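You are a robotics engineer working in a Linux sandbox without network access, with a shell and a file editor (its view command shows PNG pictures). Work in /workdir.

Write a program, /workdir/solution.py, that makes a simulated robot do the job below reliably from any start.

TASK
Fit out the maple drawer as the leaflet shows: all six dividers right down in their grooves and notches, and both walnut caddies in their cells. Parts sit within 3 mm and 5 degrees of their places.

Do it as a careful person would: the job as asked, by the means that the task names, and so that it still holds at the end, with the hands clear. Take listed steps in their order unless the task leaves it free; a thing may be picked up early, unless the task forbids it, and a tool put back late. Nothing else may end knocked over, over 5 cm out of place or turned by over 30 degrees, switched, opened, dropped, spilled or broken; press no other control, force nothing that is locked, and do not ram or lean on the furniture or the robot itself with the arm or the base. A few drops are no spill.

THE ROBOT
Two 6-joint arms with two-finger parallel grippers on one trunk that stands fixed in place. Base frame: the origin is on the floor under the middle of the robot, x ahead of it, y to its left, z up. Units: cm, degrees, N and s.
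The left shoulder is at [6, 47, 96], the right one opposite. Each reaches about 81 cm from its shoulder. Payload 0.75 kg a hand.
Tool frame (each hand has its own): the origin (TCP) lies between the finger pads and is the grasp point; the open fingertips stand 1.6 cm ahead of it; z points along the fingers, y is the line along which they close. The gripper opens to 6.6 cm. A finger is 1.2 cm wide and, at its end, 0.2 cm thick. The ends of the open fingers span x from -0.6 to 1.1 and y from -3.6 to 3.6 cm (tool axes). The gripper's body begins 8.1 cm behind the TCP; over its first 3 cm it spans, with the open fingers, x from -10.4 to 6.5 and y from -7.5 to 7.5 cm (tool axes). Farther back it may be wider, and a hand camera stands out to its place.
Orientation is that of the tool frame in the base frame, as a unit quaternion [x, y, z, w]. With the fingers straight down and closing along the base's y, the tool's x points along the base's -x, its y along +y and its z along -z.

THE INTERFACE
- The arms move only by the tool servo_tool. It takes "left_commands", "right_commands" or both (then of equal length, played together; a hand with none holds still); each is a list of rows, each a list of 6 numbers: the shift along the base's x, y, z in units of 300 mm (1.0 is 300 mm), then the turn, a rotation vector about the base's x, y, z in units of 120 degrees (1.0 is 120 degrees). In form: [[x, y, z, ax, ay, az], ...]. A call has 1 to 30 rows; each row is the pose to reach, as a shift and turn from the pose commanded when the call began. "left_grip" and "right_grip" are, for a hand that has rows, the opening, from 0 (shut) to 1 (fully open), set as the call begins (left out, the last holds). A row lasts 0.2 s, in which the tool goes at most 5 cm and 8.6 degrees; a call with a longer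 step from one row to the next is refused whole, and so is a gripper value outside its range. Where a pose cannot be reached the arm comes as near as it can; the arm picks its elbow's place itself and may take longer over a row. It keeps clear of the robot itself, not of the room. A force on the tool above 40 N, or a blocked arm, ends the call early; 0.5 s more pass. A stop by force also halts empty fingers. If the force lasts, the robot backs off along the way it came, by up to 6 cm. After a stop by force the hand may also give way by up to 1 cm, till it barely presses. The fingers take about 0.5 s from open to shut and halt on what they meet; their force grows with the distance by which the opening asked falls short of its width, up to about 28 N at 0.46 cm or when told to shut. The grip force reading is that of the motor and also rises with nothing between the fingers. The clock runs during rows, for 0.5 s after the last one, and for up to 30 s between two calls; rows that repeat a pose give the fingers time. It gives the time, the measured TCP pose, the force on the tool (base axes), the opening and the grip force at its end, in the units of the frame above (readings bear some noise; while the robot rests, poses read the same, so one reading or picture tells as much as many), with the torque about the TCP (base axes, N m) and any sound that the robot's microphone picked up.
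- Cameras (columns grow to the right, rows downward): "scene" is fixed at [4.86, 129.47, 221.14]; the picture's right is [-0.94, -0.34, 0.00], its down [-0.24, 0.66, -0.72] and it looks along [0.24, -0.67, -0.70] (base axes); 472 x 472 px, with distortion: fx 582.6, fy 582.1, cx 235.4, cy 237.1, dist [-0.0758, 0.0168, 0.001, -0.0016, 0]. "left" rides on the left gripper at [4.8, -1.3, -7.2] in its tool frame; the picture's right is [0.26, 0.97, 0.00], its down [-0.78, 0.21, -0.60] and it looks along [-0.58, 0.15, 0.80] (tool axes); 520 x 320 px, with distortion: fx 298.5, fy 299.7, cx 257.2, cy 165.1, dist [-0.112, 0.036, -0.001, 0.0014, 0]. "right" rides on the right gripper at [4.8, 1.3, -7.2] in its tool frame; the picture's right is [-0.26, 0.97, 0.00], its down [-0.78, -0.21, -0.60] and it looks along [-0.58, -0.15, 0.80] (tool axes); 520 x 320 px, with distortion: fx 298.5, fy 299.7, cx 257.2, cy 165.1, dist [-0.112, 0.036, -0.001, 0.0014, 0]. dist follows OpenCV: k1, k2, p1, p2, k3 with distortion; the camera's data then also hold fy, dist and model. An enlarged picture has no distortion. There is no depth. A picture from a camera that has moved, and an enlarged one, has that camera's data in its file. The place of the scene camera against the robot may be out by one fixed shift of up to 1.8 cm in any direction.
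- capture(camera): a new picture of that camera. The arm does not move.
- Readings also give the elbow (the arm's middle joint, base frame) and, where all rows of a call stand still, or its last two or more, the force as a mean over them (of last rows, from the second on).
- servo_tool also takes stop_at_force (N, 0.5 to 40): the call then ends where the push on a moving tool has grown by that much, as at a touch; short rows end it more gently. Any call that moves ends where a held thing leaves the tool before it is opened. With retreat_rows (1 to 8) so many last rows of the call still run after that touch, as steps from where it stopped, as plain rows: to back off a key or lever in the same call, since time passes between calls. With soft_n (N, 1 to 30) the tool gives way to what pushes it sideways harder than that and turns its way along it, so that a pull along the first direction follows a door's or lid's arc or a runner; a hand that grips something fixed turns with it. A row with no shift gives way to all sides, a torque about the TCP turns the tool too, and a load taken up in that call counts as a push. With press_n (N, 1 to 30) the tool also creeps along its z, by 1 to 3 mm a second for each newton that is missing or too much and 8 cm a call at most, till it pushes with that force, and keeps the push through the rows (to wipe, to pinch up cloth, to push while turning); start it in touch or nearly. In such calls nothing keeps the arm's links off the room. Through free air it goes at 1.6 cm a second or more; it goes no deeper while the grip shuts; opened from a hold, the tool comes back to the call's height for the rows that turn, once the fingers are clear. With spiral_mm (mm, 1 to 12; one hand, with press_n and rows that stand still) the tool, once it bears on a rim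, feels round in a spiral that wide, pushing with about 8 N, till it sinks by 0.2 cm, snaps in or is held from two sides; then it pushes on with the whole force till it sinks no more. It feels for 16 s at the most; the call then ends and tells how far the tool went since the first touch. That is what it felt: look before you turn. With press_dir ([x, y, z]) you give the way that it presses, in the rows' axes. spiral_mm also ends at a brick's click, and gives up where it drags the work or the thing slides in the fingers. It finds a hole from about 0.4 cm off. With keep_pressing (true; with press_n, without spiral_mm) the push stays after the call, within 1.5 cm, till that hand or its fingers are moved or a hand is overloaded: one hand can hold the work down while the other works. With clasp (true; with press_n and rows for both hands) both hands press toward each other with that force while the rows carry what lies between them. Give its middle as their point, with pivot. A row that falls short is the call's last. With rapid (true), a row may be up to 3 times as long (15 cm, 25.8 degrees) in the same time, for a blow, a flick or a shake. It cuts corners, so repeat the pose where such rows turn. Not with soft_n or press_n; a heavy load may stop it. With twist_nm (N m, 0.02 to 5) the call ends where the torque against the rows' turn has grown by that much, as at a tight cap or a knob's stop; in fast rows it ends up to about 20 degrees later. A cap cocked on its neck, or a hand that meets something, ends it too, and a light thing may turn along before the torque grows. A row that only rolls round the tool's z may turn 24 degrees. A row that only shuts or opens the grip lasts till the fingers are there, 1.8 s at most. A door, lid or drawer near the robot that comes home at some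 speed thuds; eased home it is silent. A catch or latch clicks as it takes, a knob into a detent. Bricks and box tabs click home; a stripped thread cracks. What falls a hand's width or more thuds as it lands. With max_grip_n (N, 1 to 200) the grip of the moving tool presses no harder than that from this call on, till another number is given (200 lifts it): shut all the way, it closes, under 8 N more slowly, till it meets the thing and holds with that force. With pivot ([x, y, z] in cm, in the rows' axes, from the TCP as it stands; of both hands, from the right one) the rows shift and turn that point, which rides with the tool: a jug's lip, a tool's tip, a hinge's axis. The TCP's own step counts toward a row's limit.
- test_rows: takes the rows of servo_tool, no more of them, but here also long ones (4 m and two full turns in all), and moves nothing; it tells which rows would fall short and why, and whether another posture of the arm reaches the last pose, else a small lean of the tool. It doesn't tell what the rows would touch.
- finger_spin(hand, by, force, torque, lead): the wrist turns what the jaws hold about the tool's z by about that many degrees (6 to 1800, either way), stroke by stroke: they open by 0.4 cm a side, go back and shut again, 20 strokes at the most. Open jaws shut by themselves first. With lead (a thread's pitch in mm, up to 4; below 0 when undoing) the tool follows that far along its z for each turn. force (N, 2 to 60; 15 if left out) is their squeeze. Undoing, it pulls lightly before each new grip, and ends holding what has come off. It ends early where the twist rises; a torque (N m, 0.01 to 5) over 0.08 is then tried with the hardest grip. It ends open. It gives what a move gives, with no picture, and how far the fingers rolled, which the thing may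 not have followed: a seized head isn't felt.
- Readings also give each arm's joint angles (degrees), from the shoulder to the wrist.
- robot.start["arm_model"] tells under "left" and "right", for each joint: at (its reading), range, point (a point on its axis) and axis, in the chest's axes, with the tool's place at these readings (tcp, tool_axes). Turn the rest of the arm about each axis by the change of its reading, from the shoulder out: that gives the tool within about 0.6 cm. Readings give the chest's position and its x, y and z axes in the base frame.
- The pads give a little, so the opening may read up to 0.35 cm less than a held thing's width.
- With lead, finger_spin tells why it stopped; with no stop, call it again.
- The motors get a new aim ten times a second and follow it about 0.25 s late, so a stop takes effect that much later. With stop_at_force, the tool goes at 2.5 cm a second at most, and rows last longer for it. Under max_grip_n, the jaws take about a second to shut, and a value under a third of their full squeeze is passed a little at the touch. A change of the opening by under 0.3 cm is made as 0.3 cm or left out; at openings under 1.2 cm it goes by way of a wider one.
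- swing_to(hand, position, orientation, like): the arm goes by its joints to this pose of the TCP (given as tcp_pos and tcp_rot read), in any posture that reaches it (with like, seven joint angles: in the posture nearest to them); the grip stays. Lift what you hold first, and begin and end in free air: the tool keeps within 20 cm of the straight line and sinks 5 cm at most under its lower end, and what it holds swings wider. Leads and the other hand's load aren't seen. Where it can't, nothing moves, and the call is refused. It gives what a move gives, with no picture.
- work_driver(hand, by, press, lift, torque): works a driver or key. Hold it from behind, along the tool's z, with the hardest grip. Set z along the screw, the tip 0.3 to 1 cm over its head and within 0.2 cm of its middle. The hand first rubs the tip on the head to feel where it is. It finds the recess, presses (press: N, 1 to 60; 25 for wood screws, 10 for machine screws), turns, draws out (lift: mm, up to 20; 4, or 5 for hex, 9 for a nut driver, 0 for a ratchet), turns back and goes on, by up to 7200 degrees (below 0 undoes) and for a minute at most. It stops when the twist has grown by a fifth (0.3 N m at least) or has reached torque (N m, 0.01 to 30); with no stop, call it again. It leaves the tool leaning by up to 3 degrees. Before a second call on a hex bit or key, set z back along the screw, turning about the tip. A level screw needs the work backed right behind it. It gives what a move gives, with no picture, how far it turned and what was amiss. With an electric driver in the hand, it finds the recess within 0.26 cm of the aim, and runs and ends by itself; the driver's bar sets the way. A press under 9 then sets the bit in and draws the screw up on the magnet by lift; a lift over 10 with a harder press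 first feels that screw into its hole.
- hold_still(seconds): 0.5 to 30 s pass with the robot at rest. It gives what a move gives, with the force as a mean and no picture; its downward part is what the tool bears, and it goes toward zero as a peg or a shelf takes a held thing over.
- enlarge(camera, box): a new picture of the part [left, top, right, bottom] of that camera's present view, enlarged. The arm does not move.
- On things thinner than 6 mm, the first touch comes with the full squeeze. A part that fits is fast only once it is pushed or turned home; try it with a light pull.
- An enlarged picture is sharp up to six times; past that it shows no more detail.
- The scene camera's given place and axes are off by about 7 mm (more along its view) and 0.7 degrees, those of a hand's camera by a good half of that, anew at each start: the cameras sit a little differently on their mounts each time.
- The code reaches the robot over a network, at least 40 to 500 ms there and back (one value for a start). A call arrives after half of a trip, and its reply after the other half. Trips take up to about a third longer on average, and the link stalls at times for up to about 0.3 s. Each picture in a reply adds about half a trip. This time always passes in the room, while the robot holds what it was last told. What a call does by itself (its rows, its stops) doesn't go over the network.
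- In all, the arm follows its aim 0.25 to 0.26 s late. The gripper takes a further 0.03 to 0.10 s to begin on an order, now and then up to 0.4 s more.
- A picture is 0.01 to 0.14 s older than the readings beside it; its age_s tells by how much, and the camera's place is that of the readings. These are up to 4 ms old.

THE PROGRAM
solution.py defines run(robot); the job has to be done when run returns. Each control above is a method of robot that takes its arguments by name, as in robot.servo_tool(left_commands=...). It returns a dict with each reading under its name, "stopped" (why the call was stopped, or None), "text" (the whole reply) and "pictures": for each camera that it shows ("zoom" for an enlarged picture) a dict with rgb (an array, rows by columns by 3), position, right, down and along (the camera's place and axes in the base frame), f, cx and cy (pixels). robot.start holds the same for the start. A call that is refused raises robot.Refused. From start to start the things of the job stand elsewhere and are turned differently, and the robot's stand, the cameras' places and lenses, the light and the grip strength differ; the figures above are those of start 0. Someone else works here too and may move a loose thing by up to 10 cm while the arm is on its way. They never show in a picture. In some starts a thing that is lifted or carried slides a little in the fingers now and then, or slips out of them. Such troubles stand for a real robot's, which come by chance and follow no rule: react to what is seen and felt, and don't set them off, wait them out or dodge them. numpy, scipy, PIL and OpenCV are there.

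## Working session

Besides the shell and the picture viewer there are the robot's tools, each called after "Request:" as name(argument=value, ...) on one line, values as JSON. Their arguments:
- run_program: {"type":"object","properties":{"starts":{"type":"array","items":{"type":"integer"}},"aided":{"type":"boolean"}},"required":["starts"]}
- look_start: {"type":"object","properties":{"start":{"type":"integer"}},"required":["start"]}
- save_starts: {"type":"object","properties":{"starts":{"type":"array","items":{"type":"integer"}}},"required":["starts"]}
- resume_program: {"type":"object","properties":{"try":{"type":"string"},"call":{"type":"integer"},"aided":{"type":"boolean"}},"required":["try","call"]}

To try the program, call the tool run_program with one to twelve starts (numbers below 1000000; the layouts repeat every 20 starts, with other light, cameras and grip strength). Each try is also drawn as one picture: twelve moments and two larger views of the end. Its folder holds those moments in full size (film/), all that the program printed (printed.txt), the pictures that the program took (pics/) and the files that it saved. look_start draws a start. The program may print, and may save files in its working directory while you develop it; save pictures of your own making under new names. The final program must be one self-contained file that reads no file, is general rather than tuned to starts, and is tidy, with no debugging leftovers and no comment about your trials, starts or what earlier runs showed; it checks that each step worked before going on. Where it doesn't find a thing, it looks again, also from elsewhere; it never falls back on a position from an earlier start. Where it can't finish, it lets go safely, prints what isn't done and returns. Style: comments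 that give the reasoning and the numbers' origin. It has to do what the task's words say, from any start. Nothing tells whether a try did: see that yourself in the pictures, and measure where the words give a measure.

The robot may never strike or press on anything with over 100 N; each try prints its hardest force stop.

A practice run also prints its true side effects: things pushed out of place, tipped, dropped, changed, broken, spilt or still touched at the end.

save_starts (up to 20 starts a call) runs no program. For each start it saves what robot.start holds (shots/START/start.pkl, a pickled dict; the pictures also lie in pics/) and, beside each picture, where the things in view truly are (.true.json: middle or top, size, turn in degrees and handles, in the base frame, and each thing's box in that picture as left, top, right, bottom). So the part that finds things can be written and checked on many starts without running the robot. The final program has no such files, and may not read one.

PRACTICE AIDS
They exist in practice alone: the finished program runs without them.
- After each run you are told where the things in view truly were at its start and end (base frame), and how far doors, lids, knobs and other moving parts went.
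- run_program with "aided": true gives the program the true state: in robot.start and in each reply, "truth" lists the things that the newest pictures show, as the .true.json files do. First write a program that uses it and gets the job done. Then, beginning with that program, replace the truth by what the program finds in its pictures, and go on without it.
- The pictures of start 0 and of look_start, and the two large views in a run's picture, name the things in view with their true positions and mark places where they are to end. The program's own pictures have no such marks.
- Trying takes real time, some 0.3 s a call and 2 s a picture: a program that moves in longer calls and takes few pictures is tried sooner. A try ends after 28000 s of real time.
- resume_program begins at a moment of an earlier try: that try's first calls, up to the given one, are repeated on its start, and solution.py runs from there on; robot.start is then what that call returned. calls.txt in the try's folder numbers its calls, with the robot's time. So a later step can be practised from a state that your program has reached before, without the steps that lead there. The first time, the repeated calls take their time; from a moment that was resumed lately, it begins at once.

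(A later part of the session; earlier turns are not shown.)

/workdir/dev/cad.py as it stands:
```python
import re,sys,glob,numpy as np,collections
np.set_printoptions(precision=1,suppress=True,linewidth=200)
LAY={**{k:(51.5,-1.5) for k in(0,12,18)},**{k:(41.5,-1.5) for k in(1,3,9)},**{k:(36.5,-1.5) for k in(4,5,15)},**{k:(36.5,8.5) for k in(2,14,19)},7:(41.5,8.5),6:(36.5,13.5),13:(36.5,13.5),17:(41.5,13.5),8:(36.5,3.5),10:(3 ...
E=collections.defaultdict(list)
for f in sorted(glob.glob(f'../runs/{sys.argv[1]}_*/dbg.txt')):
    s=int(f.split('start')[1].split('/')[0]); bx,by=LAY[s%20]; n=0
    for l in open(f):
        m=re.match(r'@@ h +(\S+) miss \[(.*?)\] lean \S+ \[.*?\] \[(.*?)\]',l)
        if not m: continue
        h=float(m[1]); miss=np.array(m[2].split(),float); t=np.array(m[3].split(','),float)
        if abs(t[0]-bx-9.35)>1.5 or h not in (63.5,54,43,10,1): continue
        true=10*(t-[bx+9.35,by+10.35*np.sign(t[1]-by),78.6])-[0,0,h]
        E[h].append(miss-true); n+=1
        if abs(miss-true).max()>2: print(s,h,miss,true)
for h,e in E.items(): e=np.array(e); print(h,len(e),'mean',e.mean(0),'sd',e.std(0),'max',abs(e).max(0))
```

Request:
run_program(starts=[40,41,42,44,46,48,51,52,56,58,67,77], aided=true)

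```text
start 40: the program ran to its end; ended at 1110 s after 647 calls; force stops 0; side effects: none; picture: runs/020_start40/film.png
truly, at the start (base frame, cm): four-notch divider middle [51.5, 21.0, 77.7], turned 0.0 degrees; long two-notch divider middle [51.5, 26.5, 77.7], turned 0.0 degrees; cross divider middle [51.5, -24.0, 77.7], turned 0.0 degrees; short divider middle [51.5, -35.0, 77.7], turned 0.0 degrees; walnut caddy middle [46.6, 38.0, 78.0], turned 57.0 degrees; cross divider middle [51.5, -29.5, 77.7], turned 0.0 degrees; short divider middle [51.5, -40.5, 77.7], turned 0.0 degrees; walnut caddy middle [62.0, 35.3, 78.0], turned -86.0 degrees; maple drawer middle [51.5, -1.5, 78.4], turned -90.0 degrees; drawer kit board middle [51.5, -1.5, 75.2], turned -90.0 degrees
truly, at the end (base frame, cm): four-notch divider middle [47.4, -1.5, 78.3], turned -90.0 degrees; long two-notch divider middle [57.5, -1.5, 78.3], turned -90.0 degrees; cross divider middle [51.4, 3.6, 78.3], turned 0.0 degrees; short divider middle [43.9, 8.7, 78.3], turned 0.0 degrees; walnut caddy middle [60.9, 8.9, 78.6], turned -90.0 degrees; cross divider middle [51.4, -6.6, 78.3], turned 0.0 degrees; short divider middle [43.9, -11.7, 78.3], turned 0.0 degrees; walnut caddy middle [60.8, -12.0, 78.6], turned 90.0 degrees
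While practising: drop of two-notch divider at 0 call 62
Trying again: the two-notch divider has left the fingers.
While practising: drop of cross divider at 0.02 call 296
Trying again: the cross divider has left the fingers.
While practising: drop of short divider at 0 call 368
Trying again: the short divider has left the fingers.
Trying again: the caddy is not where it was.
While practising: drop of caddy at 0.97 call 526
Trying again: the caddy has left the fingers.
The drawer is fitted out.
real 1661 cpu 157 calls 647

start 41: the program ran to its end; ended at 1264 s after 630 calls; force stops 0; side effects: none; picture: runs/020_start41/film.png
truly, at the start (base frame, cm): four-notch divider middle [41.5, 21.0, 77.7], turned 0.0 degrees; long two-notch divider middle [41.5, 26.5, 77.7], turned 0.0 degrees; cross divider middle [41.5, -24.0, 77.7], turned 0.0 degrees; short divider middle [41.5, -35.0, 77.7], turned 0.0 degrees; walnut caddy middle [33.3, 36.6, 78.0], turned 150.0 degrees; cross divider middle [41.5, -29.5, 77.7], turned 0.0 degrees; short divider middle [41.5, -40.5, 77.7], turned 0.0 degrees; walnut caddy middle [57.2, 36.0, 78.0], turned -149.0 degrees; maple drawer middle [41.5, -1.5, 78.4], turned -90.0 degrees; drawer kit board middle [41.5, -1.5, 75.2], turned -90.0 degrees
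truly, at the end (base frame, cm): four-notch divider middle [37.4, -1.5, 78.3], turned -90.0 degrees; long two-notch divider middle [47.6, -1.5, 78.3], turned 90.0 degrees; cross divider middle [41.5, 3.6, 78.3], turned 0.0 degrees; short divider middle [34.0, 8.7, 78.3], turned 0.0 degrees; walnut caddy middle [50.9, 8.8, 78.6], turned 90.0 degrees; cross divider middle [41.5, -6.6, 78.3], turned 0.0 degrees; short divider middle [33.9, -11.6, 78.3], turned 0.0 degrees; walnut caddy middle [50.9, -11.9, 78.6], turned 90.0 degrees; purple t-shirt middle [58.7, -60.8, 78.4], its own corners (two of the hem, then the upper outer ends) [[59.5, -70.2, 74.3], [56.9, -59.8, 74.2], [71.6, -68.9, 75.2], [52.8, -67.7, 74.1]], the middle of its top edge [61.9, -49.8, 74.5], 12% lying open; polishing cloth middle [59.9, 52.5, 76.6], its own corners [[65.7, 60.1, 74.4], [61.5, 50.5, 74.2], [50.4, 59.9, 74.4], [70.0, 47.7, 75.1]], 21% lying open
Trying again: the caddy is not where it was.
While practising: drop of caddy at 0.85 call 553
Trying again: the caddy has left the fingers.
The drawer is fitted out.
real 1924 cpu 133 calls 630

start 42: the program ran to its end; ended at 1595 s after 566 calls; force stops 0; side effects: none; picture: runs/020_start42/film.png
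truly, at the start (base frame, cm): four-notch divider middle [36.5, 31.0, 77.7], turned 0.0 degrees; long two-notch divider middle [36.5, 36.5, 77.7], turned 0.0 degrees; cross divider middle [36.5, -14.0, 77.7], turned 0.0 degrees; short divider middle [36.5, -25.0, 77.7], turned 0.0 degrees; walnut caddy middle [29.0, 50.1, 78.0], turned 70.0 degrees; cross divider middle [36.5, -19.5, 77.7], turned 0.0 degrees; short divider middle [36.5, -30.5, 77.7], turned 0.0 degrees; walnut caddy middle [41.0, 44.8, 78.0], turned 60.0 degrees; maple drawer middle [36.5, 8.5, 78.4], turned -90.0 degrees; drawer kit board middle [36.5, 8.5, 75.2], turned -90.0 degrees
truly, at the end (base frame, cm): four-notch divider middle [32.4, 8.4, 78.3], turned -90.0 degrees; long two-notch divider middle [42.6, 8.5, 78.3], turned -90.0 degrees; cross divider middle [34.0, -12.2, 76.4], turned 0.0 degrees; short divider middle [36.5, -25.0, 77.7], turned 0.0 degrees; walnut caddy middle [29.0, 50.1, 78.0], turned 70.0 degrees; cross divider middle [36.5, -19.5, 77.7], turned 0.0 degrees; short divider middle [36.5, -30.5, 77.7], turned 0.0 degrees; walnut caddy middle [41.0, 44.8, 78.0], turned 60.0 degrees; purple t-shirt middle [53.7, -50.8, 78.4], its own corners (two of the hem, then the upper outer ends) [[54.5, -60.2, 74.3], [51.9, -49.8, 74.2], [66.6, -58.9, 75.2], [47.8, -57.7, 74.1]], the middle of its top edge [56.9, -39.8, 74.5], 12% lying open; polishing cloth middle [54.9, 62.5, 76.6], its own corners [[60.7, 70.1, 74.4], [56.5, 60.5, 74.2], [45.4, 69.9, 74.4], [65.0, 57.7, 75.1]], 21% lying open
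While practising: drop of two-notch divider at 0.39 call 59
Trying again: the two-notch divider has left the fingers.
Trying again: the two-notch divider is held another way round.
While practising: drop of cross divider at 0.16 call 227
Trying again: the cross divider has left the fingers.
Giving up: the cross divider could not be put in its place.
Not in place: cross divider, cross divider, short divider, short divider, caddy, caddy.
real 2403 cpu 459 calls 566

start 44: the program ran to its end; ended at 990 s after 585 calls; force stops 0; side effects: none; picture: runs/020_start44/film.png
truly, at the start (base frame, cm): four-notch divider middle [36.5, 21.0, 77.7], turned 0.0 degrees; long two-notch divider middle [36.5, 26.5, 77.7], turned 0.0 degrees; cross divider middle [36.5, -24.0, 77.7], turned 0.0 degrees; short divider middle [36.5, -35.0, 77.7], turned 0.0 degrees; walnut caddy middle [39.0, 34.2, 78.0], turned -43.0 degrees; cross divider middle [36.5, -29.5, 77.7], turned 0.0 degrees; short divider middle [36.5, -40.5, 77.7], turned 0.0 degrees; walnut caddy middle [50.7, 34.8, 78.0], turned 121.0 degrees; maple drawer middle [36.5, -1.5, 78.4], turned -90.0 degrees; drawer kit board middle [36.5, -1.5, 75.2], turned -90.0 degrees
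truly, at the end (base frame, cm): four-notch divider middle [32.4, -1.5, 78.3], turned -90.0 degrees; long two-notch divider middle [42.6, -1.5, 78.3], turned 90.0 degrees; cross divider middle [36.5, 3.6, 78.3], turned 0.0 degrees; walnut caddy middle [45.8, 8.9, 78.6], turned -90.0 degrees; cross divider middle [36.5, -6.6, 78.3], turned 0.0 degrees; short divider middle [29.0, -11.7, 78.3], turned 0.0 degrees; walnut caddy middle [46.0, -11.7, 78.6], turned -90.0 degrees; purple t-shirt middle [53.7, -60.8, 78.4], its own corners (two of the hem, then the upper outer ends) [[54.5, -70.2, 74.3], [51.9, -59.8, 74.2], [66.6, -68.9, 75.2], [47.8, -67.7, 74.1]], the middle of its top edge [56.9, -49.8, 74.5], 12% lying open; polishing cloth middle [54.9, 52.5, 76.6], its own corners [[60.7, 60.1, 74.4], [56.5, 50.5, 74.2], [45.4, 59.9, 74.4], [65.0, 47.7, 75.1]], 21% lying open
While practising: drop of cross divider at 0.83 call 173
Trying again: the cross divider has left the fingers.
The drawer is fitted out.
real 1622 cpu 147 calls 585

start 46: the program ran to its end; ended at 1443 s after 600 calls; force stops 0; side effects: none; picture: runs/020_start46/film.png
truly, at the start (base frame, cm): four-notch divider middle [36.5, 36.0, 77.7], turned 0.0 degrees; long two-notch divider middle [36.5, 41.5, 77.7], turned 0.0 degrees; cross divider middle [36.5, -9.0, 77.7], turned 0.0 degrees; short divider middle [36.5, -20.0, 77.7], turned 0.0 degrees; walnut caddy middle [30.1, 49.4, 78.0], turned 45.0 degrees; cross divider middle [36.5, -14.5, 77.7], turned 0.0 degrees; short divider middle [36.5, -25.5, 77.7], turned 0.0 degrees; walnut caddy middle [44.2, 54.5, 78.0], turned -80.0 degrees; maple drawer middle [36.5, 13.5, 78.4], turned -90.0 degrees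; drawer kit board middle [36.5, 13.5, 75.2], turned -90.0 degrees; drawer leaflet middle [68.9, 8.3, 87.3], turned -97.0 degrees; polishing cloth middle [54.9, 67.5, 76.6], its own corners [[60.7, 75.1, 74.4], [56.5, 65.5, 74.2], [45.4, 74.9, 74.4], [65.0, 62.7, 75.1]], 21% lying open
truly, at the end (base frame, cm): four-notch divider middle [32.4, 13.6, 78.3], turned -90.0 degrees; long two-notch divider middle [42.7, 13.6, 78.3], turned -90.0 degrees; cross divider middle [36.6, 18.7, 78.3], turned 0.0 degrees; short divider middle [37.8, 13.6, 78.3], turned -130.0 degrees; walnut caddy middle [30.1, 49.4, 78.0], turned 45.0 degrees; cross divider middle [36.6, 8.5, 78.3], turned 0.0 degrees; short divider middle [36.5, -25.5, 77.7], turned 0.0 degrees; walnut caddy middle [44.2, 54.5, 78.0], turned -80.0 degrees; purple t-shirt middle [53.7, -45.8, 78.4], its own corners (two of the hem, then the upper outer ends) [[54.5, -55.2, 74.3], [51.9, -44.8, 74.2], [66.6, -53.9, 75.2], [47.8, -52.7, 74.1]], the middle of its top edge [56.9, -34.8, 74.5], 12% lying open; polishing cloth middle [54.9, 67.5, 76.6], its own corners [[60.7, 75.1, 74.4], [56.5, 65.5, 74.2], [45.4, 74.9, 74.4], [65.0, 62.7, 75.1]], 21% lying open
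Trying again: the four-notch divider has left the fingers.
Trying again: the cross divider has left the fingers.
While practising: drop of cross divider at 0.33 call 207
Trying again: the cross divider has left the fingers.
While practising: drop of short divider at 0.65 call 419
Trying again: the short divider has left the fingers.
Trying again: no hand gets at the short divider.
Trying again: no hand gets at the short divider.
Trying again: no hand gets at the short divider.
Trying again: no hand gets at the short divider.
Trying again: no hand gets at the short divider.
Trying again: the fingers missed the short divider.
Trying again: no hand gets at the short divider.
Trying again: no hand gets at the short divider.
Trying again: no hand gets at the short divider.
Trying again: no hand gets at the short divider.
Trying again: no hand gets at the short divider.
Trying again: no hand gets at the short divider.
Trying again: no hand gets at the short divider.
Trying again: no hand gets at the short divider.
Trying again: no hand gets at the short divider.
Trying again: no hand gets at the short divider.
Giving up: the short divider could not be put in its place.
Not in place: short divider, short divider, caddy, caddy.
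real 2250 cpu 317 calls 600

start 48: the program ran to its end; ended at 1087 s after 576 calls; force stops 0; side effects: none; picture: runs/020_start48/film.png
truly, at the start (base frame, cm): four-notch divider middle [36.5, 26.0, 77.7], turned 0.0 degrees; long two-notch divider middle [36.5, 31.5, 77.7], turned 0.0 degrees; cross divider middle [36.5, -19.0, 77.7], turned 0.0 degrees; short divider middle [36.5, -30.0, 77.7], turned 0.0 degrees; walnut caddy middle [30.3, 44.2, 78.0], turned -125.0 degrees; cross divider middle [36.5, -24.5, 77.7], turned 0.0 degrees; short divider middle [36.5, -35.5, 77.7], turned 0.0 degrees; walnut caddy middle [47.0, 39.8, 78.0], turned -5.0 degrees; maple drawer middle [36.5, 3.5, 78.4], turned -90.0 degrees; drawer kit board middle [36.5, 3.5, 75.2], turned -90.0 degrees
truly, at the end (base frame, cm): four-notch divider middle [32.3, 3.5, 78.3], turned -90.0 degrees; long two-notch divider middle [42.5, 3.5, 78.3], turned -90.0 degrees; cross divider middle [36.4, 8.6, 78.3], turned 0.0 degrees; short divider middle [28.9, 13.6, 78.3], turned 0.0 degrees; walnut caddy middle [45.9, 13.8, 78.6], turned -91.0 degrees; cross divider middle [36.4, -1.6, 78.3], turned 0.0 degrees; short divider middle [28.9, -6.7, 78.3], turned 0.0 degrees; walnut caddy middle [45.7, -6.8, 78.6], turned -90.0 degrees; purple t-shirt middle [53.7, -55.8, 78.4], its own corners (two of the hem, then the upper outer ends) [[54.5, -65.2, 74.3], [51.9, -54.8, 74.2], [66.6, -63.9, 75.2], [47.8, -62.7, 74.1]], the middle of its top edge [56.9, -44.8, 74.5], 12% lying open; polishing cloth middle [54.9, 57.5, 76.6], its own corners [[60.7, 65.1, 74.4], [56.5, 55.5, 74.2], [45.4, 64.9, 74.4], [65.0, 52.7, 75.1]], 21% lying open
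While practising: drop of short divider at 0.36 call 358
Trying again: the short divider has left the fingers.
While practising: drop of caddy at 0 call 500
Trying again: the caddy has left the fingers.
The drawer is fitted out.
real 1605 cpu 115 calls 576

start 51: the program ran to its end; ended at 985 s after 607 calls; force stops 0; side effects: none; picture: runs/020_start51/film.png
truly, at the start (base frame, cm): four-notch divider middle [36.5, 16.0, 77.7], turned 0.0 degrees; long two-notch divider middle [36.5, 21.5, 77.7], turned 0.0 degrees; cross divider middle [36.5, -29.0, 77.7], turned 0.0 degrees; short divider middle [36.5, -40.0, 77.7], turned 0.0 degrees; walnut caddy middle [30.2, 33.9, 78.0], turned -71.0 degrees; cross divider middle [36.5, -34.5, 77.7], turned 0.0 degrees; short divider middle [36.5, -45.5, 77.7], turned 0.0 degrees; walnut caddy middle [41.9, 33.4, 78.0], turned 142.0 degrees; maple drawer middle [36.5, -6.5, 78.4], turned -90.0 degrees; drawer kit board middle [36.5, -6.5, 75.2], turned -90.0 degrees; drawer leaflet middle [70.1, -22.1, 87.3], turned -104.0 degrees
truly, at the end (base frame, cm): four-notch divider middle [32.4, -6.5, 78.3], turned -90.0 degrees; long two-notch divider middle [42.6, -6.5, 78.3], turned 90.0 degrees; cross divider middle [36.5, -1.4, 78.3], turned 0.0 degrees; short divider middle [28.9, 3.7, 78.3], turned 0.0 degrees; walnut caddy middle [45.7, 3.8, 78.6], turned -90.0 degrees; cross divider middle [36.5, -11.6, 78.3], turned 0.0 degrees; short divider middle [28.9, -16.7, 78.3], turned 0.0 degrees; walnut caddy middle [45.9, -16.8, 78.6], turned -90.0 degrees; polishing cloth middle [54.9, 47.5, 76.6], its own corners [[60.7, 55.1, 74.4], [56.5, 45.5, 74.2], [45.4, 54.9, 74.4],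 [65.0, 42.7, 75.1]], 21% lying open; purple t-shirt middle [53.7, -65.8, 78.4], its own corners (two of the hem, then the upper outer ends) [[54.5, -75.2, 74.3], [51.9, -64.8, 74.2], [66.6, -73.9, 75.2], [47.8, -72.7, 74.1]], the middle of its top edge [56.9, -54.8, 74.5], 12% lying open
While practising: drop of two-notch divider at 0.31 call 62
Trying again: the two-notch divider has left the fingers.
While practising: drop of cross divider at 0.02 call 198
Trying again: the cross divider has left the fingers.
While practising: drop of short divider at 0.9 call 372
Trying again: the short divider has left the fingers.
While practising: drop of caddy at 0.62 call 537
Trying again: the caddy has left the fingers.
The drawer is fitted out.
real 1523 cpu 136 calls 607

start 52: the program ran to its end; ended at 568 s after 185 calls; force stops 0; side effects: none; picture: runs/020_start52/film.png
truly, at the start (base frame, cm): four-notch divider middle [51.5, 21.0, 77.7], turned 0.0 degrees; long two-notch divider middle [51.5, 26.5, 77.7], turned 0.0 degrees; cross divider middle [51.5, -24.0, 77.7], turned 0.0 degrees; short divider middle [51.5, -35.0, 77.7], turned 0.0 degrees; walnut caddy middle [46.9, 44.1, 77.7], turned 120.0 degrees; cross divider middle [51.5, -29.5, 77.7], turned 0.0 degrees; short divider middle [51.5, -40.5, 77.7], turned 0.0 degrees; walnut caddy middle [58.2, 39.0, 78.0], turned -34.0 degrees; maple drawer middle [51.5, -1.5, 78.4], turned -90.0 degrees; drawer kit board middle [51.5, -1.5, 75.2], turned -90.0 degrees
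truly, at the end (base frame, cm): four-notch divider middle [51.5, 20.7, 77.7], turned 0.0 degrees; long two-notch divider middle [53.0, 22.6, 77.4], turned 0.0 degrees; cross divider middle [51.5, -24.0, 77.7], turned 0.0 degrees; short divider middle [51.5, -35.0, 77.7], turned 0.0 degrees; walnut caddy middle [46.9, 44.1, 77.7], turned 120.0 degrees; cross divider middle [51.5, -29.5, 77.7], turned 0.0 degrees; short divider middle [51.5, -40.5, 77.7], turned 0.0 degrees; walnut caddy middle [58.2, 39.0, 78.0], turned -34.0 degrees
While practising: drop of two-notch divider at 0.17 call 64
Trying again: the two-notch divider has left the fingers.
Trying again: no hand gets at the two-notch divider.
Trying again: no hand gets at the two-notch divider.
Trying again: no hand gets at the two-notch divider.
Trying again: no hand gets at the two-notch divider.
Trying again: no hand gets at the two-notch divider.
Trying again: no hand gets at the two-notch divider.
Trying again: no hand gets at the two-notch divider.
Trying again: no hand gets at the two-notch divider.
Trying again: no hand gets at the two-notch divider.
Trying again: no hand gets at the two-notch divider.
Trying again: no hand gets at the two-notch divider.
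Trying again: no hand gets at the two-notch divider.
Trying again: no hand gets at the two-notch divider.
Trying again: no hand gets at the two-notch divider.
Trying again: no hand gets at the two-notch divider.
Trying again: no hand gets at the two-notch divider.
Trying again: no hand gets at the two-notch divider.
Trying again: no hand gets at the two-notch divider.
Trying again: no hand gets at the two-notch divider.
Giving up: the two-notch divider could not be put in its place.
Not in place: two-notch divider, four-notch divider, cross divider, cross divider, short divider, short divider, caddy, caddy.
real 766 cpu 217 calls 185

start 56: the program ran to its end; ended at 1254 s after 635 calls; force stops 0; side effects: none; picture: runs/020_start56/film.png
truly, at the start (base frame, cm): four-notch divider middle [41.5, 26.0, 77.7], turned 0.0 degrees; long two-notch divider middle [41.5, 31.5, 77.7], turned 0.0 degrees; cross divider middle [41.5, -19.0, 77.7], turned 0.0 degrees; short divider middle [41.5, -30.0, 77.7], turned 0.0 degrees; walnut caddy middle [33.2, 43.5, 78.0], turned -86.0 degrees; cross divider middle [41.5, -24.5, 77.7], turned 0.0 degrees; short divider middle [41.5, -35.5, 77.7], turned 0.0 degrees; walnut caddy middle [51.1, 40.4, 78.0], turned 100.0 degrees; maple drawer middle [41.5, 3.5, 78.4], turned -90.0 degrees; drawer kit board middle [41.5, 3.5, 75.2], turned -90.0 degrees
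truly, at the end (base frame, cm): four-notch divider middle [37.4, 3.5, 78.3], turned -90.0 degrees; long two-notch divider middle [47.6, 3.6, 78.3], turned -90.0 degrees; cross divider middle [41.5, 8.7, 78.3], turned 0.0 degrees; short divider middle [33.9, 13.7, 78.3], turned 0.0 degrees; walnut caddy middle [50.8, 13.9, 78.6], turned -90.0 degrees; cross divider middle [41.5, -1.5, 78.3], turned 0.0 degrees; short divider middle [34.0, -6.6, 78.3], turned 0.0 degrees; walnut caddy middle [50.8, -6.8, 78.6], turned -90.0 degrees; purple t-shirt middle [58.7, -55.8, 78.4], its own corners (two of the hem, then the upper outer ends) [[59.5, -65.2, 74.3], [56.9, -54.8, 74.2], [71.6, -63.9, 75.2], [52.8, -62.7, 74.1]], the middle of its top edge [61.9, -44.8, 74.5], 12% lying open; polishing cloth middle [59.9, 57.5, 76.6], its own corners [[65.7, 65.1, 74.4], [61.5, 55.5, 74.2], [50.4, 64.9, 74.4], [70.0, 52.7, 75.1]], 21% lying open
While practising: drop of two-notch divider at 0.05 call 64
Trying again: the two-notch divider has left the fingers.
Trying again: the four-notch divider has left the fingers.
While practising: drop of short divider at 0.54 call 403
Trying again: the short divider has left the fingers.
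Trying again: the caddy has left the fingers.
The drawer is fitted out.
real 1840 cpu 136 calls 635

start 58: the program ran to its end; ended at 1564 s after 523 calls; force stops 0; side effects: none; picture: runs/020_start58/film.png
truly, at the start (base frame, cm): four-notch divider middle [51.5, 21.0, 77.7], turned 0.0 degrees; long two-notch divider middle [51.5, 26.5, 77.7], turned 0.0 degrees; cross divider middle [51.5, -24.0, 77.7], turned 0.0 degrees; short divider middle [51.5, -35.0, 77.7], turned 0.0 degrees; walnut caddy middle [42.8, 35.7, 78.0], turned 60.0 degrees; cross divider middle [51.5, -29.5, 77.7], turned 0.0 degrees; short divider middle [51.5, -40.5, 77.7], turned 0.0 degrees; walnut caddy middle [60.3, 40.0, 78.0], turned 38.0 degrees; maple drawer middle [51.5, -1.5, 78.4], turned -90.0 degrees; drawer kit board middle [51.5, -1.5, 75.2], turned -90.0 degrees
truly, at the end (base frame, cm): four-notch divider middle [51.5, 21.2, 77.7], turned 0.0 degrees; long two-notch divider middle [66.1, 19.3, 77.4], turned 3.0 degrees; cross divider middle [51.5, -24.0, 77.7], turned 0.0 degrees; short divider middle [51.5, -35.0, 77.7], turned 0.0 degrees; walnut caddy middle [42.8, 35.7, 78.0], turned 60.0 degrees; cross divider middle [51.5, -29.5, 77.7], turned 0.0 degrees; short divider middle [51.5, -40.5, 77.7], turned 0.0 degrees; walnut caddy middle [60.3, 40.0, 78.0], turned 38.0 degrees
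While practising: drop of two-notch divider at 0.66 call 62
Trying again: the two-notch divider has left the fingers.
Trying again: a two-notch divider is nowhere to be seen.
Trying again: a two-notch divider is nowhere to be seen.
Trying again: a two-notch divider is nowhere to be seen.
Trying again: a two-notch divider is nowhere to be seen.
Trying again: a two-notch divider is nowhere to be seen.
Trying again: a two-notch divider is nowhere to be seen.
Trying again: a two-notch divider is nowhere to be seen.
Trying again: a two-notch divider is nowhere to be seen.
Trying again: a two-notch divider is nowhere to be seen.
Trying again: a two-notch divider is nowhere to be seen.
Trying again: a two-notch divider is nowhere to be seen.
Trying again: a two-notch divider is nowhere to be seen.
Trying again: a two-notch divider is nowhere to be seen.
Trying again: a two-notch divider is nowhere to be seen.
Trying again: a two-notch divider is nowhere to be seen.
Trying again: a two-notch divider is nowhere to be seen.
Trying again: a two-notch divider is nowhere to be seen.
Trying again: no hand gets at the two-notch divider.
Trying again: no hand gets at the two-notch divider.
Giving up: the two-notch divider could not be put in its place.
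Not in place: two-notch divider, four-notch divider, cross divider, cross divider, short divider, short divider, caddy, caddy.
real 2333 cpu 683 calls 523

start 67: the program ran to its end; ended at 2122 s after 912 calls; force stops 0; side effects: none; picture: runs/020_start67/film.png
truly, at the start (base frame, cm): four-notch divider middle [41.5, 31.0, 77.7], turned 0.0 degrees; long two-notch divider middle [41.5, 36.5, 77.7], turned 0.0 degrees; cross divider middle [41.5, -14.0, 77.7], turned 0.0 degrees; short divider middle [41.5, -25.0, 77.7], turned 0.0 degrees; walnut caddy middle [34.8, 53.2, 77.9], turned 75.0 degrees; cross divider middle [41.5, -19.5, 77.7], turned 0.0 degrees; short divider middle [41.5, -30.5, 77.7], turned 0.0 degrees; walnut caddy middle [49.5, 48.6, 78.0], turned 16.0 degrees; maple drawer middle [41.5, 8.5, 78.4], turned -90.0 degrees; drawer kit board middle [41.5, 8.5, 75.2], turned -90.0 degrees; polishing cloth middle [59.9, 62.5, 76.6], its own corners [[65.7, 70.1, 74.4], [61.5, 60.5, 74.2], [50.4, 69.9, 74.4], [70.0, 57.7, 75.1]], 21% lying open; drawer leaflet middle [74.2, 4.2, 87.3], turned -93.0 degrees
truly, at the end (base frame, cm): four-notch divider middle [37.4, 8.5, 78.3], turned -90.0 degrees; long two-notch divider middle [47.6, 8.5, 78.3], turned -90.0 degrees; cross divider middle [41.5, 13.6, 78.3], turned 0.0 degrees; short divider middle [33.9, 18.7, 78.3], turned 0.0 degrees; walnut caddy middle [34.9, 53.3, 77.9], turned 76.0 degrees; cross divider middle [41.5, 3.4, 78.3], turned 0.0 degrees; short divider middle [33.9, -1.7, 78.3], turned 0.0 degrees; walnut caddy middle [59.5, 23.1, 77.5], turned -93.0 degrees; purple t-shirt middle [58.7, -50.8, 78.4], its own corners (two of the hem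, then the upper outer ends) [[59.5, -60.2, 74.3], [56.9, -49.8, 74.2], [71.6, -58.9, 75.2], [52.8, -57.7, 74.1]], the middle of its top edge [61.9, -39.8, 74.5], 12% lying open; polishing cloth middle [59.9, 62.5, 76.6], its own corners [[65.7, 70.1, 74.4], [61.5, 60.5, 74.2], [50.4, 69.9, 74.4], [70.0, 57.7, 75.1]], 21% lying open
While practising: drop of short divider at 0.24 call 401
Trying again: the short divider has left the fingers.
While practising: drop of caddy at 0.66 call 541
Trying again: the caddy has left the fingers.
Trying again: the caddy is not where it was.
Trying again: a caddy is nowhere to be seen.
Trying again: a caddy is nowhere to be seen.
Trying again: a caddy is nowhere to be seen.
Trying again: a caddy is nowhere to be seen.
Trying again: a caddy is nowhere to be seen.
Trying again: a caddy is nowhere to be seen.
Trying again: a caddy is nowhere to be seen.
Trying again: a caddy is nowhere to be seen.
Trying again: a caddy is nowhere to be seen.
Trying again: a caddy is nowhere to be seen.
Trying again: a caddy is nowhere to be seen.
Trying again: a caddy is nowhere to be seen.
Trying again: a caddy is nowhere to be seen.
Trying again: no camera gets to look there.
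Trying again: no camera gets to look there.
Trying again: no camera gets to look there.
Trying again: no camera gets to look there.
Giving up: the caddy could not be put in its place.
Not in place: caddy, caddy.
real 3208 cpu 806 calls 912

start 77: the program ran to its end; ended at 1151 s after 654 calls; force stops 0; side effects: none; picture: runs/020_start77/film.png
truly, at the start (base frame, cm): four-notch divider middle [41.5, 36.0, 77.7], turned 0.0 degrees; long two-notch divider middle [41.5, 41.5, 77.7], turned 0.0 degrees; cross divider middle [41.5, -9.0, 77.7], turned 0.0 degrees; short divider middle [41.5, -20.0, 77.7], turned 0.0 degrees; walnut caddy middle [37.1, 57.4, 78.0], turned -34.0 degrees; cross divider middle [41.5, -14.5, 77.7], turned 0.0 degrees; short divider middle [41.5, -25.5, 77.7], turned 0.0 degrees; walnut caddy middle [53.1, 52.4, 78.0], turned -96.0 degrees; maple drawer middle [41.5, 13.5, 78.4], turned -90.0 degrees; drawer kit board middle [41.5, 13.5, 75.2], turned -90.0 degrees; polishing cloth middle [59.9, 67.5, 76.6], its own corners [[65.7, 75.1, 74.4], [61.5, 65.5, 74.2], [50.4, 74.9, 74.4], [70.0, 62.7, 75.1]], 21% lying open; drawer leaflet middle [71.8, 22.0, 87.3], turned -82.0 degrees
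truly, at the end (base frame, cm): four-notch divider middle [37.4, 13.5, 78.3], turned -90.0 degrees; long two-notch divider middle [47.6, 13.5, 78.3], turned -90.0 degrees; cross divider middle [41.5, 18.6, 78.3], turned 0.0 degrees; short divider middle [34.0, 23.6, 78.3], turned 0.0 degrees; walnut caddy middle [50.8, 23.9, 78.6], turned -90.0 degrees; cross divider middle [41.5, 8.4, 78.3], turned 0.0 degrees; short divider middle [33.9, 3.2, 78.3], turned 0.0 degrees; walnut caddy middle [50.9, 3.1, 78.6], turned 90.0 degrees; purple t-shirt middle [58.7, -45.8, 78.4], its own corners (two of the hem, then the upper outer ends) [[59.5, -55.2, 74.3], [56.9, -44.8, 74.2], [71.6, -53.9, 75.2], [52.8, -52.7, 74.1]], the middle of its top edge [61.9, -34.8, 74.5], 12% lying open
While practising: drop of cross divider at 0.48 call 188
Trying again: the cross divider has left the fingers.
While practising: drop of cross divider at 0.93 call 291
Trying again: the cross divider has left the fingers.
Trying again: the caddy has left the fingers.
While practising: drop of caddy at 0.32 call 576
Trying again: the caddy has left the fingers.
The drawer is fitted out.
real 1720 cpu 138 calls 654
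```

```bash
cd /workdir; f(){ grep -v '^  look\|^   colour\|^@\|review\|^checkpoint' runs/020_start$1/dbg.txt; }; echo == 42; f 42 | sed -n '/drop of cross/,$p' | cut -c1-130 | head -24; echo == 46;  f 46 | sed -n '/drop of short/,$p' | cut -c1-130 | head -44; echo == 52; f 52 | sed -n '/drop of/,$p' | cut -c1-130 | head -8;  echo == 58; f 58 | sed -n '/drop of/,$p' | cut -c1-130 | head -22;  echo == 67; f 67 | sed -n '/drop of caddy/,$p' | cut -c1-130 | head -26; (cd dev; python3 cad.py 020)
```

```text
== 42
While practising: drop of cross divider at 0.16 call 227
Trying again: the cross divider has left the fingers.
   edges 38 2 of 3 [ 37.2  -11.51  77.28] xyz [-74.63  -0.15   0.02] [-85. -20.  38. -47. -47. -21.  38. -28. -51. -21.  37. -27. 
   truth [36.1, -11.7, 76.3] 0.0 109 [75.2, 77.4] rec 4 drawer [37.47  8.64 75.1 ]
   edges 84 4 of 4 [ 37.21 -11.56  76.34] xyz [-105.36    0.18   -0.02] [-105.  -20.   35.  -17.  -43.  -23.   47.  -18.  -42.  -2
   truth [36.1, -11.7, 76.3] 0.0 109 [75.2, 77.4] rec 5 drawer [37.47  8.64 75.1 ]
cross divider cost 33.2 right [ 0.   -1.96  0.72] [0.   0.97 0.26] 25.3 [ -0.34 -24.11   1.91] 242
   edges 79 3 of 3 [ 37.13 -12.12  76.4 ] xyz [-109.34    0.82    2.96] [79. 25. 79. 20. 24. 79. 25. 23. 21. 24. 78. 21. 23. 78. 2
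   truth [36.1, -12.3, 76.5] 3.0 109 [75.2, 77.9] rec 6 drawer [37.47  8.62 75.1 ]
cross divider cost 34.3 right [ 0.   -1.9   1.15] [0. 1. 0.] 25.3 [ -3.26 -23.24   2.13] 258
   edges 108 3 of 3 [ 35.19 -12.18  76.46] xyz [-109.95    1.05    3.05] [  7.  44. 106.  26.  39. 106.  44.  39.  24.  45. 108.  
   truth [34.2, -12.3, 76.5] 3.0 110 [75.2, 77.9] rec 7 drawer [37.45  8.63 75.11]
cross divider cost 33.8 right [ 0.   -1.96  2.52] [0.   0.97 0.26] 25.3 [ -3.68 -23.22   2.21] 276
   edges 108 3 of 3 [ 34.03 -12.29  76.48] xyz [-110.58    0.88    2.6 ] [106.  35. -17. -23. -24.  35.  -6. -19. -25. -51.  36. -
   truth [33.0, -12.4, 76.6] 2.0 111 [75.2, 77.9] rec 8 drawer [37.45  8.63 75.11]
cross divider cost 33.5 right [ 0.   -1.96  0.72] [0.   0.97 0.26] 25.3 [ -1.87 -23.18   2.25] 294
   edges 87 3 of 3 [ 34.86 -12.21  76.44] xyz [-110.65    0.99    2.64] [86. 36. 87. 26. 29. 86. 36. 29. 26. 86. 36. 29. 26. 54. 3
   truth [33.8, -12.4, 76.5] 2.0 110 [75.2, 77.9] rec 9 drawer [37.44  8.64 75.11]
cross divider cost 33.0 right [ 0.   -1.9   1.15] [0. 1. 0.] 25.3 [ -4.02 -23.24   2.21] 311
   edges 118 3 of 3 [ 34.19 -12.25  76.46] xyz [-110.66    0.82    2.64] [114.  52. 117.  32.  43.  51. 117.  32.  43.  50. 117.  
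   truth [33.2, -12.4, 76.6] 2.0 111 [75.2, 77.9] rec 10 drawer [37.43  8.64 75.12]
cross divider cost 33.2 right [ 0.   -1.96  2.52] [0.   0.97 0.26] 25.3 [ -1.69 -23.15   2.23] 329
   edges 113 3 of 3 [ 34.58 -11.86  76.35] xyz [-109.53    0.74    2.25] [113.   3. -52. -42. -56.   4. -27. -41. -56.   5. -29. -
   truth [33.6, -12.0, 76.4] 2.0 109 [75.2, 77.7] rec 11 drawer [37.41  8.63 75.12]
== 46
While practising: drop of short divider at 0.65 call 419
Trying again: the short divider has left the fingers.
   edges 39 3 of 3 [38.08  5.82 78.86] xyz [-72.04 -27.67  54.59] [-59.  -7. -57. -54. -30. -49. -44. -54. -58. -62. -38. -47. -44
   truth [37.7, 4.9, 79.0] 54.0 74 [75.8, 82.3] rec 6 drawer [36.87 14.44 74.94]
Trying again: no hand gets at the short divider.
   edges 41 3 of 3 [38.11  5.82 78.86] xyz [-71.66 -27.74  54.73] [ 41. -20.  41.   8.  12.  19.  11.  18.  41.   7.  41.   8.  13
   truth [37.7, 4.9, 79.0] 54.0 74 [75.8, 82.3] rec 7 drawer [36.9  14.44 74.94]
Trying again: no hand gets at the short divider.
   edges 28 2 of 3 [38.09  5.8  78.81] xyz [-71.82 -27.25  54.25] [ 27. -45. -41. -46. -34. -56. -48. -32. -30. -41. -51. -47. -63
   truth [37.7, 4.9, 79.0] 54.0 74 [75.8, 82.3] rec 8 drawer [36.91 14.43 74.95]
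   edges 38 3 of 4 [38.11  5.82 78.81] xyz [-71.84 -27.34  54.07] [ 37. -64. -40. -39. -57. -35.  38.   6.   8.   9. -44. -52. -52
   truth [37.7, 4.9, 79.0] 54.0 74 [75.8, 82.3] rec 9 drawer [36.92 14.43 74.94]
Trying again: no hand gets at the short divider.
   edges 52 3 of 3 [38.15  5.77 78.86] xyz [-72.91 -27.59  54.58] [ 50. -18. -40. -35. -38. -46. -41. -28. -40. -44. -36. -36. -50
   truth [37.7, 4.9, 79.0] 54.0 74 [75.8, 82.3] rec 10 drawer [36.94 14.4  74.95]
Trying again: no hand gets at the short divider.
   edges 43 3 of 3 [38.14  5.74 78.85] xyz [-73.15 -27.88  54.93] [ 42. -21. -45. -59. -39. -52. -47. -46. -41. -36. -62. -44. -54
   truth [37.7, 4.9, 79.0] 54.0 74 [75.8, 82.3] rec 11 drawer [36.95 14.36 74.96]
Trying again: no hand gets at the short divider.
   edges 42 3 of 3 [38.13  5.7  78.9 ] xyz [-73.11 -27.45  54.39] [ 40. -11.  42. -11.  10.  10.  42.   7.  11.   9.   9.  40.   9
   truth [37.7, 4.9, 79.0] 54.0 74 [75.8, 82.3] rec 12 drawer [36.95 14.32 74.98]
short divider cost 6.8 right [ 0.45 -1.15  2.5 ] [0. 1. 0.] 5.0 None 459
   opening 6.6 [ 0.28  2.14  7.74  0.5  -0.54  0.12]
Trying again: the fingers missed the short divider.
   edges 45 3 of 3 [38.14  5.63 78.89] xyz [-71.9  -27.81  54.6 ] [ 44. -11.  44.  10.  16.  18.   8.  44.  16.  16.  44.   9.  15
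   truth [37.7, 4.9, 79.0] 54.0 74 [75.8, 82.3] rec 13 drawer [36.94 14.28 74.99]
Trying again: no hand gets at the short divider.
   edges 49 3 of 3 [38.13  5.58 78.91] xyz [-73.06 -27.62  54.7 ] [ 49. -19. -15.   0.   5.   8.  48.  13.  19.  24. -32. -27. -38
   truth [37.7, 4.9, 79.0] 54.0 74 [75.8, 82.3] rec 14 drawer [36.93 14.23 75.  ]
Trying again: no hand gets at the short divider.
   edges 45 3 of 3 [38.09  5.53 78.94] xyz [-72.35 -27.81  54.62] [ 44. -28.  44.  13.  20.  21. -37. -36. -44. -48.  21.  19.  14
   truth [37.7, 4.9, 79.0] 54.0 74 [75.8, 82.3] rec 15 drawer [36.9  14.19 75.02]
Trying again: no hand gets at the short divider.
   edges 42 3 of 3 [38.07  5.47 78.96] xyz [-72.42 -27.83  54.69] [ 42. -28.  41.   7.  13. -19. -27. -44. -54. -47. -28. -46. -48
   truth [37.7, 4.9, 79.0] 54.0 74 [75.8, 82.3] rec 16 drawer [36.88 14.14 75.04]
Trying again: no hand gets at the short divider.
   edges 49 3 of 3 [38.04  5.42 78.97] xyz [-72.21 -28.14  54.66] [ 49. -24.  48.  15.  20.  23.  15.  48.  23.  20.  15.  48.  22
   truth [37.7, 4.9, 79.0] 54.0 74 [75.8, 82.3] rec 17 drawer [36.86 14.08 75.06]
Trying again: no hand gets at the short divider.
   edges 42 3 of 3 [38.    5.39 79.  ] xyz [-72.12 -27.48  54.2 ] [ 42. -10. -49. -58. -45. -53.  41.   4.  10.  12.  42.  -2.   9
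   truth [37.7, 4.9, 79.0] 54.0 74 [75.8, 82.3] rec 18 drawer [36.83 14.03 75.08]
Trying again: no hand gets at the short divider.
   edges 28 3 of 3 [37.95  5.32 78.98] xyz [-72.32 -27.88  54.31] [ 28. -13. -35. -54. -53. -50. -38. -22. -32. -36. -51. -45. -83
   truth [37.7, 4.9, 79.0] 54.0 74 [75.8, 82.3] rec 19 drawer [36.8  13.99 75.1 ]
== 52
While practising: drop of two-notch divider at 0.17 call 64
Trying again: the two-notch divider has left the fingers.
   edges 74 2 of 3 [53.07 23.17 77.43] xyz [36.82 -0.11  0.61] [-130. -100.  -99.   74.   29.   40.   67.   68.   40.   29.   65. 
   truth [53.0, 22.6, 77.4] 0.0 37 [75.2, 79.6] rec 3 drawer [51.83 -0.92 75.2 ]
   edges 96 3 of 4 [53.08 23.15 77.37] xyz [ -36.94    0.04 -179.34] [-172. -100.  -99.   69.   38.   35.   84.   69.   37.   35. 
   truth [53.0, 22.6, 77.4] 0.0 37 [75.2, 79.6] rec 4 drawer [51.83 -0.92 75.2 ]
Trying again: no hand gets at the two-notch divider.
   edges 72 3 of 3 [53.07 23.13 77.37] xyz [ -37.03    0.05 -179.33] [  66.  -66.  -65. -407. -408. -408. -402.  -19.   -2.   -1. 
== 58
While practising: drop of two-notch divider at 0.66 call 62
Trying again: the two-notch divider has left the fingers.
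   edges -111 0 of 3 [58.27 -2.16 78.42] xyz [ -0.05   0.1  -89.56] [-126. -115. -112. -838. -865. -865. -843. -838. -866. -864. -
   truth [66.1, 19.3, 77.4] 3.0 37 [75.2, 79.6] rec 3 drawer [52.06 -2.12 75.19]
   edges -123 0 of 4 [66.31 11.95 97.96] xyz [ -2.37   9.26 -46.45] [-126. -169. -163. -827. -859. -858. -831. -828. -859. -859. -
   truth [66.1, 19.3, 77.4] 3.0 37 [75.2, 79.6] rec 4 drawer [52.07 -2.12 75.19]
   edges -185 0 of 5 [66.29 11.67 98.05] xyz [ -1.77   8.68 -46.5 ] [-186. -193. -186. -807. -841. -842. -806. -801. -842. -844. -
   truth [66.1, 19.3, 77.4] 3.0 37 [75.2, 79.6] rec 5 drawer [52.06 -2.1  75.19]
   edges -207 0 of 6 [58.28 -2.12 78.46] xyz [ -0.03  -0.31 -89.69] [-230. -220. -207. -806. -805. -806. -796. -768. -804. -806. -
   truth [66.1, 19.3, 77.4] 3.0 37 [75.2, 79.6] rec 6 drawer [52.05 -2.09 75.2 ]
   edges -199 0 of 6 [66.27 11.23 97.21] xyz [ -2.44   9.94 -47.77] [-201. -251. -244. -813. -806. -808. -820. -766. -807. -807. -
   truth [66.1, 19.3, 77.4] 3.0 37 [75.2, 79.6] rec 7 drawer [52.05 -2.09 75.2 ]
   edges -210 0 of 6 [66.03 11.48 97.61] xyz [ -1.54  11.23 -45.39] [-217. -232. -226. -774. -825. -828. -776. -774. -823. -829. -
   truth [66.1, 19.3, 77.4] 3.0 37 [75.2, 79.6] rec 8 drawer [52.09 -2.06 75.21]
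   edges -219 0 of 6 [66.03 11.84 97.78] xyz [ -2.08   9.87 -47.8 ] [ -221.  -299.  -293.  -821.  -806.  -810.  -826.  -989. -1021
   truth [66.1, 19.3, 77.4] 3.0 37 [75.2, 79.6] rec 9 drawer [52.09 -2.04 75.2 ]
   edges -232 0 of 6 [66.12 11.75 97.86] xyz [ -1.64   8.98 -47.7 ] [-232. -331. -325. -820. -806. -810. -817. -821. -805. -810. -
   truth [66.1, 19.3, 77.4] 3.0 37 [75.2, 79.6] rec 10 drawer [52.09 -2.04 75.2 ]
   edges -181 0 of 6 [66.1  11.81 97.8 ] xyz [ -2.08   9.78 -47.22] [-181. -267. -273. -852. -838. -837. -857. -852. -838. -841. -
   truth [66.1, 19.3, 77.4] 3.0 37 [75.2, 79.6] rec 11 drawer [52.09 -2.05 75.19]
Trying again: a two-notch divider is nowhere to be seen.
   edges -73 0 of 3 [66.15 11.53 97.77] xyz [ -2.08   9.28 -46.94] [  -73.  -123.  -105. -1010. -1004. -1007. -1013. -1020. -1015.
== 67
While practising: drop of caddy at 0.66 call 541
Trying again: the caddy has left the fingers.
   edges -58 0 of 3 [50.21 -0.43 77.98] xyz [ 1.43 -1.94  1.17] [-113.  -64.  -74. -412. -427. -421. -394. -412. -453. -403. -394.
   truth [59.2, 24.1, 77.6] -92.0 22 [73.9, 81.2] rec 6 drawer [41.08  9.23 75.16]
   edges -87 0 of 4 [50.19 -0.53 78.07] xyz [-0.24 -1.11  1.29] [-192.  -87. -101. -380. -436. -457. -351. -544. -485. -616. -549.
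   truth [59.2, 24.1, 77.6] -92.0 22 [73.9, 81.2] rec 7 drawer [41.06  9.25 75.16]
   edges -87 0 of 5 [50.17 -0.53 78.07] xyz [-0.24 -1.11  1.31] [-249.  -87. -101. -411. -416. -458. -404. -422. -460. -480. -405.
   truth [59.2, 24.1, 77.6] -92.0 22 [73.9, 81.2] rec 8 drawer [41.03  9.24 75.16]
   edges -53 3 of 6 [57.71 25.   77.05] xyz [ -3.75 -63.16   4.12] [-225.  -87. -108. -123. -140. -178.  -70. -412. -388. -413. -4
   truth [59.2, 24.1, 77.6] -92.0 22 [73.9, 81.2] rec 9 drawer [41.02  9.25 75.16]
caddy cost 36.2 left [4.25 0.   3.11] [-0.71  0.   -0.71] 9.3 [19.1  13.92  0.83] 561
   edges -123 0 of 3 [58.14 24.35 76.7 ] xyz [ -6.86 -61.75   5.83] [-123. -352. -236. -242. -238. -354. -226. -226. -241. -322. -
   truth [59.5, 23.1, 77.5] -93.0 21 [73.9, 81.1] rec 10 drawer [41.07  9.19 75.16]
   edges -141 2 of 4 [58.41 24.46 77.03] xyz [ -4.11 -66.23   1.17] [-141. -158. -245. -184. -160. -341. -215. -228. -219. -349. -
   truth [59.5, 23.1, 77.5] -93.0 21 [73.9, 81.1] rec 11 drawer [41.07  9.18 75.16]
   edges -142 3 of 5 [58.4  24.43 76.95] xyz [ -5.24 -66.35   2.4 ] [-142. -272. -355. -224. -275. -265. -354. -234. -278. -148. -
   truth [59.5, 23.1, 77.5] -93.0 21 [73.9, 81.1] rec 12 drawer [41.05  9.17 75.16]
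caddy cost 13.1 left [4.25 0.   4.71] [-0.71  0.   -0.71] 9.3 [12.71 14.6   0.85] 580
Trying again: the caddy is not where it was.
   edges -34 0 of 3 [50.09 -0.76 78.29] xyz [ 1.21 -1.07  0.58] [-137.  -34.  -37. -152. -219. -180. -149. -151. -250. -182. -141.
   truth [59.5, 23.1, 77.5] -93.0 21 [73.9, 81.1] rec 13 drawer [41.02  9.17 75.16]
   edges -50 0 of 4 [50.08 -0.76 78.32] xyz [ 1.61 -0.74  0.85] [-137.  -50.  -57. -149. -242. -184. -143. -150. -255. -180. -148.
   truth [59.5, 23.1, 77.5] -93.0 21 [73.9, 81.1] rec 14 drawer [41.02  9.18 75.16]
   edges -49 0 of 5 [50.07 -0.79 78.33] xyz [ 1.61 -0.73  0.88] [-125.  -49.  -57. -146. -248. -191. -140. -145. -242. -192. -126.
   truth [59.5, 23.1, 77.5] -93.0 21 [73.9, 81.1] rec 15 drawer [41.01  9.15 75.16]
   edges -64 0 of 6 [50.09 -0.7  78.29] xyz [ 2.42 -0.94  0.83] [-124.  -67.  -74. -146. -260. -209. -131. -145. -255. -215. -136.
63.5 29 mean [0.2 0.  0.1] sd [0.5 0.5 0.5] max [1.5 1.1 1.1]
54.0 35 mean [ 0. -0.  0.] sd [0.7 0.5 0.5] max [2.  1.7 1.5]
43.0 15 mean [-0.1  0.1  0.1] sd [0.5 0.5 0.5] max [1.4 0.9 1.1]
10.0 14 mean [ 0.1 -0.1 -0.2] sd [0.7 0.4 0.3] max [2.  1.1 0.6]
1.0 20 mean [ 0.2 -0.1 -0. ] sd [0.5 0.5 0.4] max [1.2 1.  0.9]
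```

```bash
cd /workdir; for s in 42 46 52 58 67; do n=$(grep -n 'drop of' runs/020_start$s/dbg.txt | tail -1 | cut -d: -f1); echo $s; tail -n +$n runs/020_start$s/dbg.txt | grep '^  look' | head -7 | cut -c1-50; done; grep -A22 'drop of two' runs/020_start58/dbg.txt | grep colour; grep -A40 'drop of caddy' runs/020_start67/dbg.txt | grep colour
```

```text
42
  look 92 call 236 right f273 blur 1 dra:0.76/127 
  look 93 call 239 left f273 blur 1 dra:0.71/278 f
  look 94 call 240 scene f887 blur 0 dra:0.74/141 
  look 95 call 242 left f273 blur 1 dra:0.71/297 f
  look 96 call 244 right f273 blur 1 dra:0.61/258 
  look 97 call 246 right f273 blur 1 dra:0.54/135 
  look 98 call 255 right f273 blur 1 dra:0.67/392 
46
  look 199 call 428 right f273 blur 1 dra:0.78/247
  look 200 call 430 left f273 blur 1 dra:0.69/256 
  look 201 call 431 scene f1382 blur 0 dra:0.66/37
  look 202 call 433 right f273 blur 1 dra:0.74/223
  look 203 call 435 left f273 blur 1 dra:0.68/210 
  look 204 call 436 scene f1367 blur 0 dra:0.66/34
  look 205 call 438 right f273 blur 1 dra:0.78/239
52
  look 21 call 74 left f273 blur 1 dra:0.71/236 fo
  look 22 call 76 right f273 blur 1 dra:0.80/384 f
  look 23 call 77 scene f900 blur 0 dra:0.69/296 f
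  look 24 call 79 left f273 blur 1 dra:0.65/91 fou
  look 25 call 81 left f273 blur 1 dra:0.69/186 fo
  look 26 call 83 right f273 blur 1 dra:0.79/285 f
  look 27 call 84 scene f869 blur 0 dra:0.68/184 f
58
  look 21 call 72 left f273 blur 1 dra:0.70/390 fo
  look 22 call 74 right f273 blur 1 dra:0.76/250 f
  look 23 call 75 scene f1384 blur 1 dra:0.68/230 
  look 24 call 77 left f273 blur 1 dra:0.74/370 fo
  look 25 call 80 left f273 blur 1 dra:0.74/195 fo
  look 26 call 82 left f273 blur 1 dra:0.79/42 fou
  look 27 call 83 scene f1262 blur 0 dra:0.65/258 
67
  look 237 call 550 left f273 blur 1 dra:0.67/243 
  look 238 call 552 right f273 blur 1 dra:0.76/327
  look 239 call 553 scene f1890 blur 0 dra:0.69/26
  look 240 call 556 left f273 blur 1 dra:0.69/217 
  look 241 call 558 left f273 blur 1 dra:0.77/141 
  look 242 call 560 right f273 blur 1 dra:0.76/316
  look 243 call 561 scene f1837 blur 0 dra:0.73/16
   colour 106 [66.57 18.93 77.76] [-35.69   2.73   1.11]
   colour 110 [66.55 19.03 77.74] [-35.74   3.68   0.04]
   colour 109 [66.72 18.9  77.87] [-35.97   3.94   1.38]
   colour 108 [66.83 18.87 77.91] [-35.08   4.21   1.02]
   colour 130 [66.73 18.93 77.99] [-35.49   4.11   1.1 ]
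   colour 125 [66.62 19.05 77.93] [-36.18   3.84   0.28]
   colour 125 [66.66 19.07 77.92] [-34.63   3.54   0.59]
   colour 127 [66.56 19.03 77.83] [-35.37   2.97   0.61]
   colour 171 [65.4  18.91 78.1 ] [-35.52   3.75   1.35]
   colour 182 [66.78 18.83 77.74] [-34.86   2.18   2.29]
   colour 179 [66.87 18.83 77.68] [-34.28   2.17   2.23]
   colour 185 [66.69 18.87 77.86] [-34.91   2.23   2.45]
   colour 106 [60.63 27.32 75.02] [ 18.31 -28.5    7.25]
   colour 128 [60.78 27.95 74.3 ] [ 23.24 -28.89   2.99]
   colour 133 [61.43 27.33 76.35] [ 63.85 -58.5  -34.47]
   colour 122 [60.46 27.7  74.77] [ 27.79 -27.82   4.49]
   colour 104 [60.31 27.04 75.61] [ 31.32 -27.17   0.88]
   colour 107 [60.75 26.19 77.94] [-148.26    1.85   28.38]
   colour 105 [61.05 26.78 77.28] [ 62.7  -58.32 -35.03]
   colour 103 [60.24 26.62 75.92] [ 21.4  -27.84   0.18]
   colour 180 [60.15 26.85 75.24] [ 23.49 -23.62  -1.85]
   colour 190 [60.11 26.91 75.25] [ 24.88 -23.63  -3.05]
   colour 180 [59.97 26.58 75.51] [ 18.01 -26.05  -0.49]
   colour 180 [60.05 26.96 75.39] [ 26.16 -27.08   0.27]
   colour 199 [58.71 25.76 76.08] [-0.68 14.2  -4.88]
   colour 209 [60.17 27.66 74.75] [ 31.15 -24.17   1.12]
   colour 208 [59.86 26.88 75.19] [ 13.99 -15.43  -2.1 ]
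   colour 205 [58.81 25.81 75.98] [ 0.63 10.62 -3.35]
   colour 194 [59.07 24.02 76.63] [ 0.1  -7.17 -0.94]
   colour 198 [59.16 24.17 76.64] [-3.45 -7.72 -2.7 ]
   colour 190 [58.84 24.2  77.32] [ 7.38 -8.75  0.33]
```

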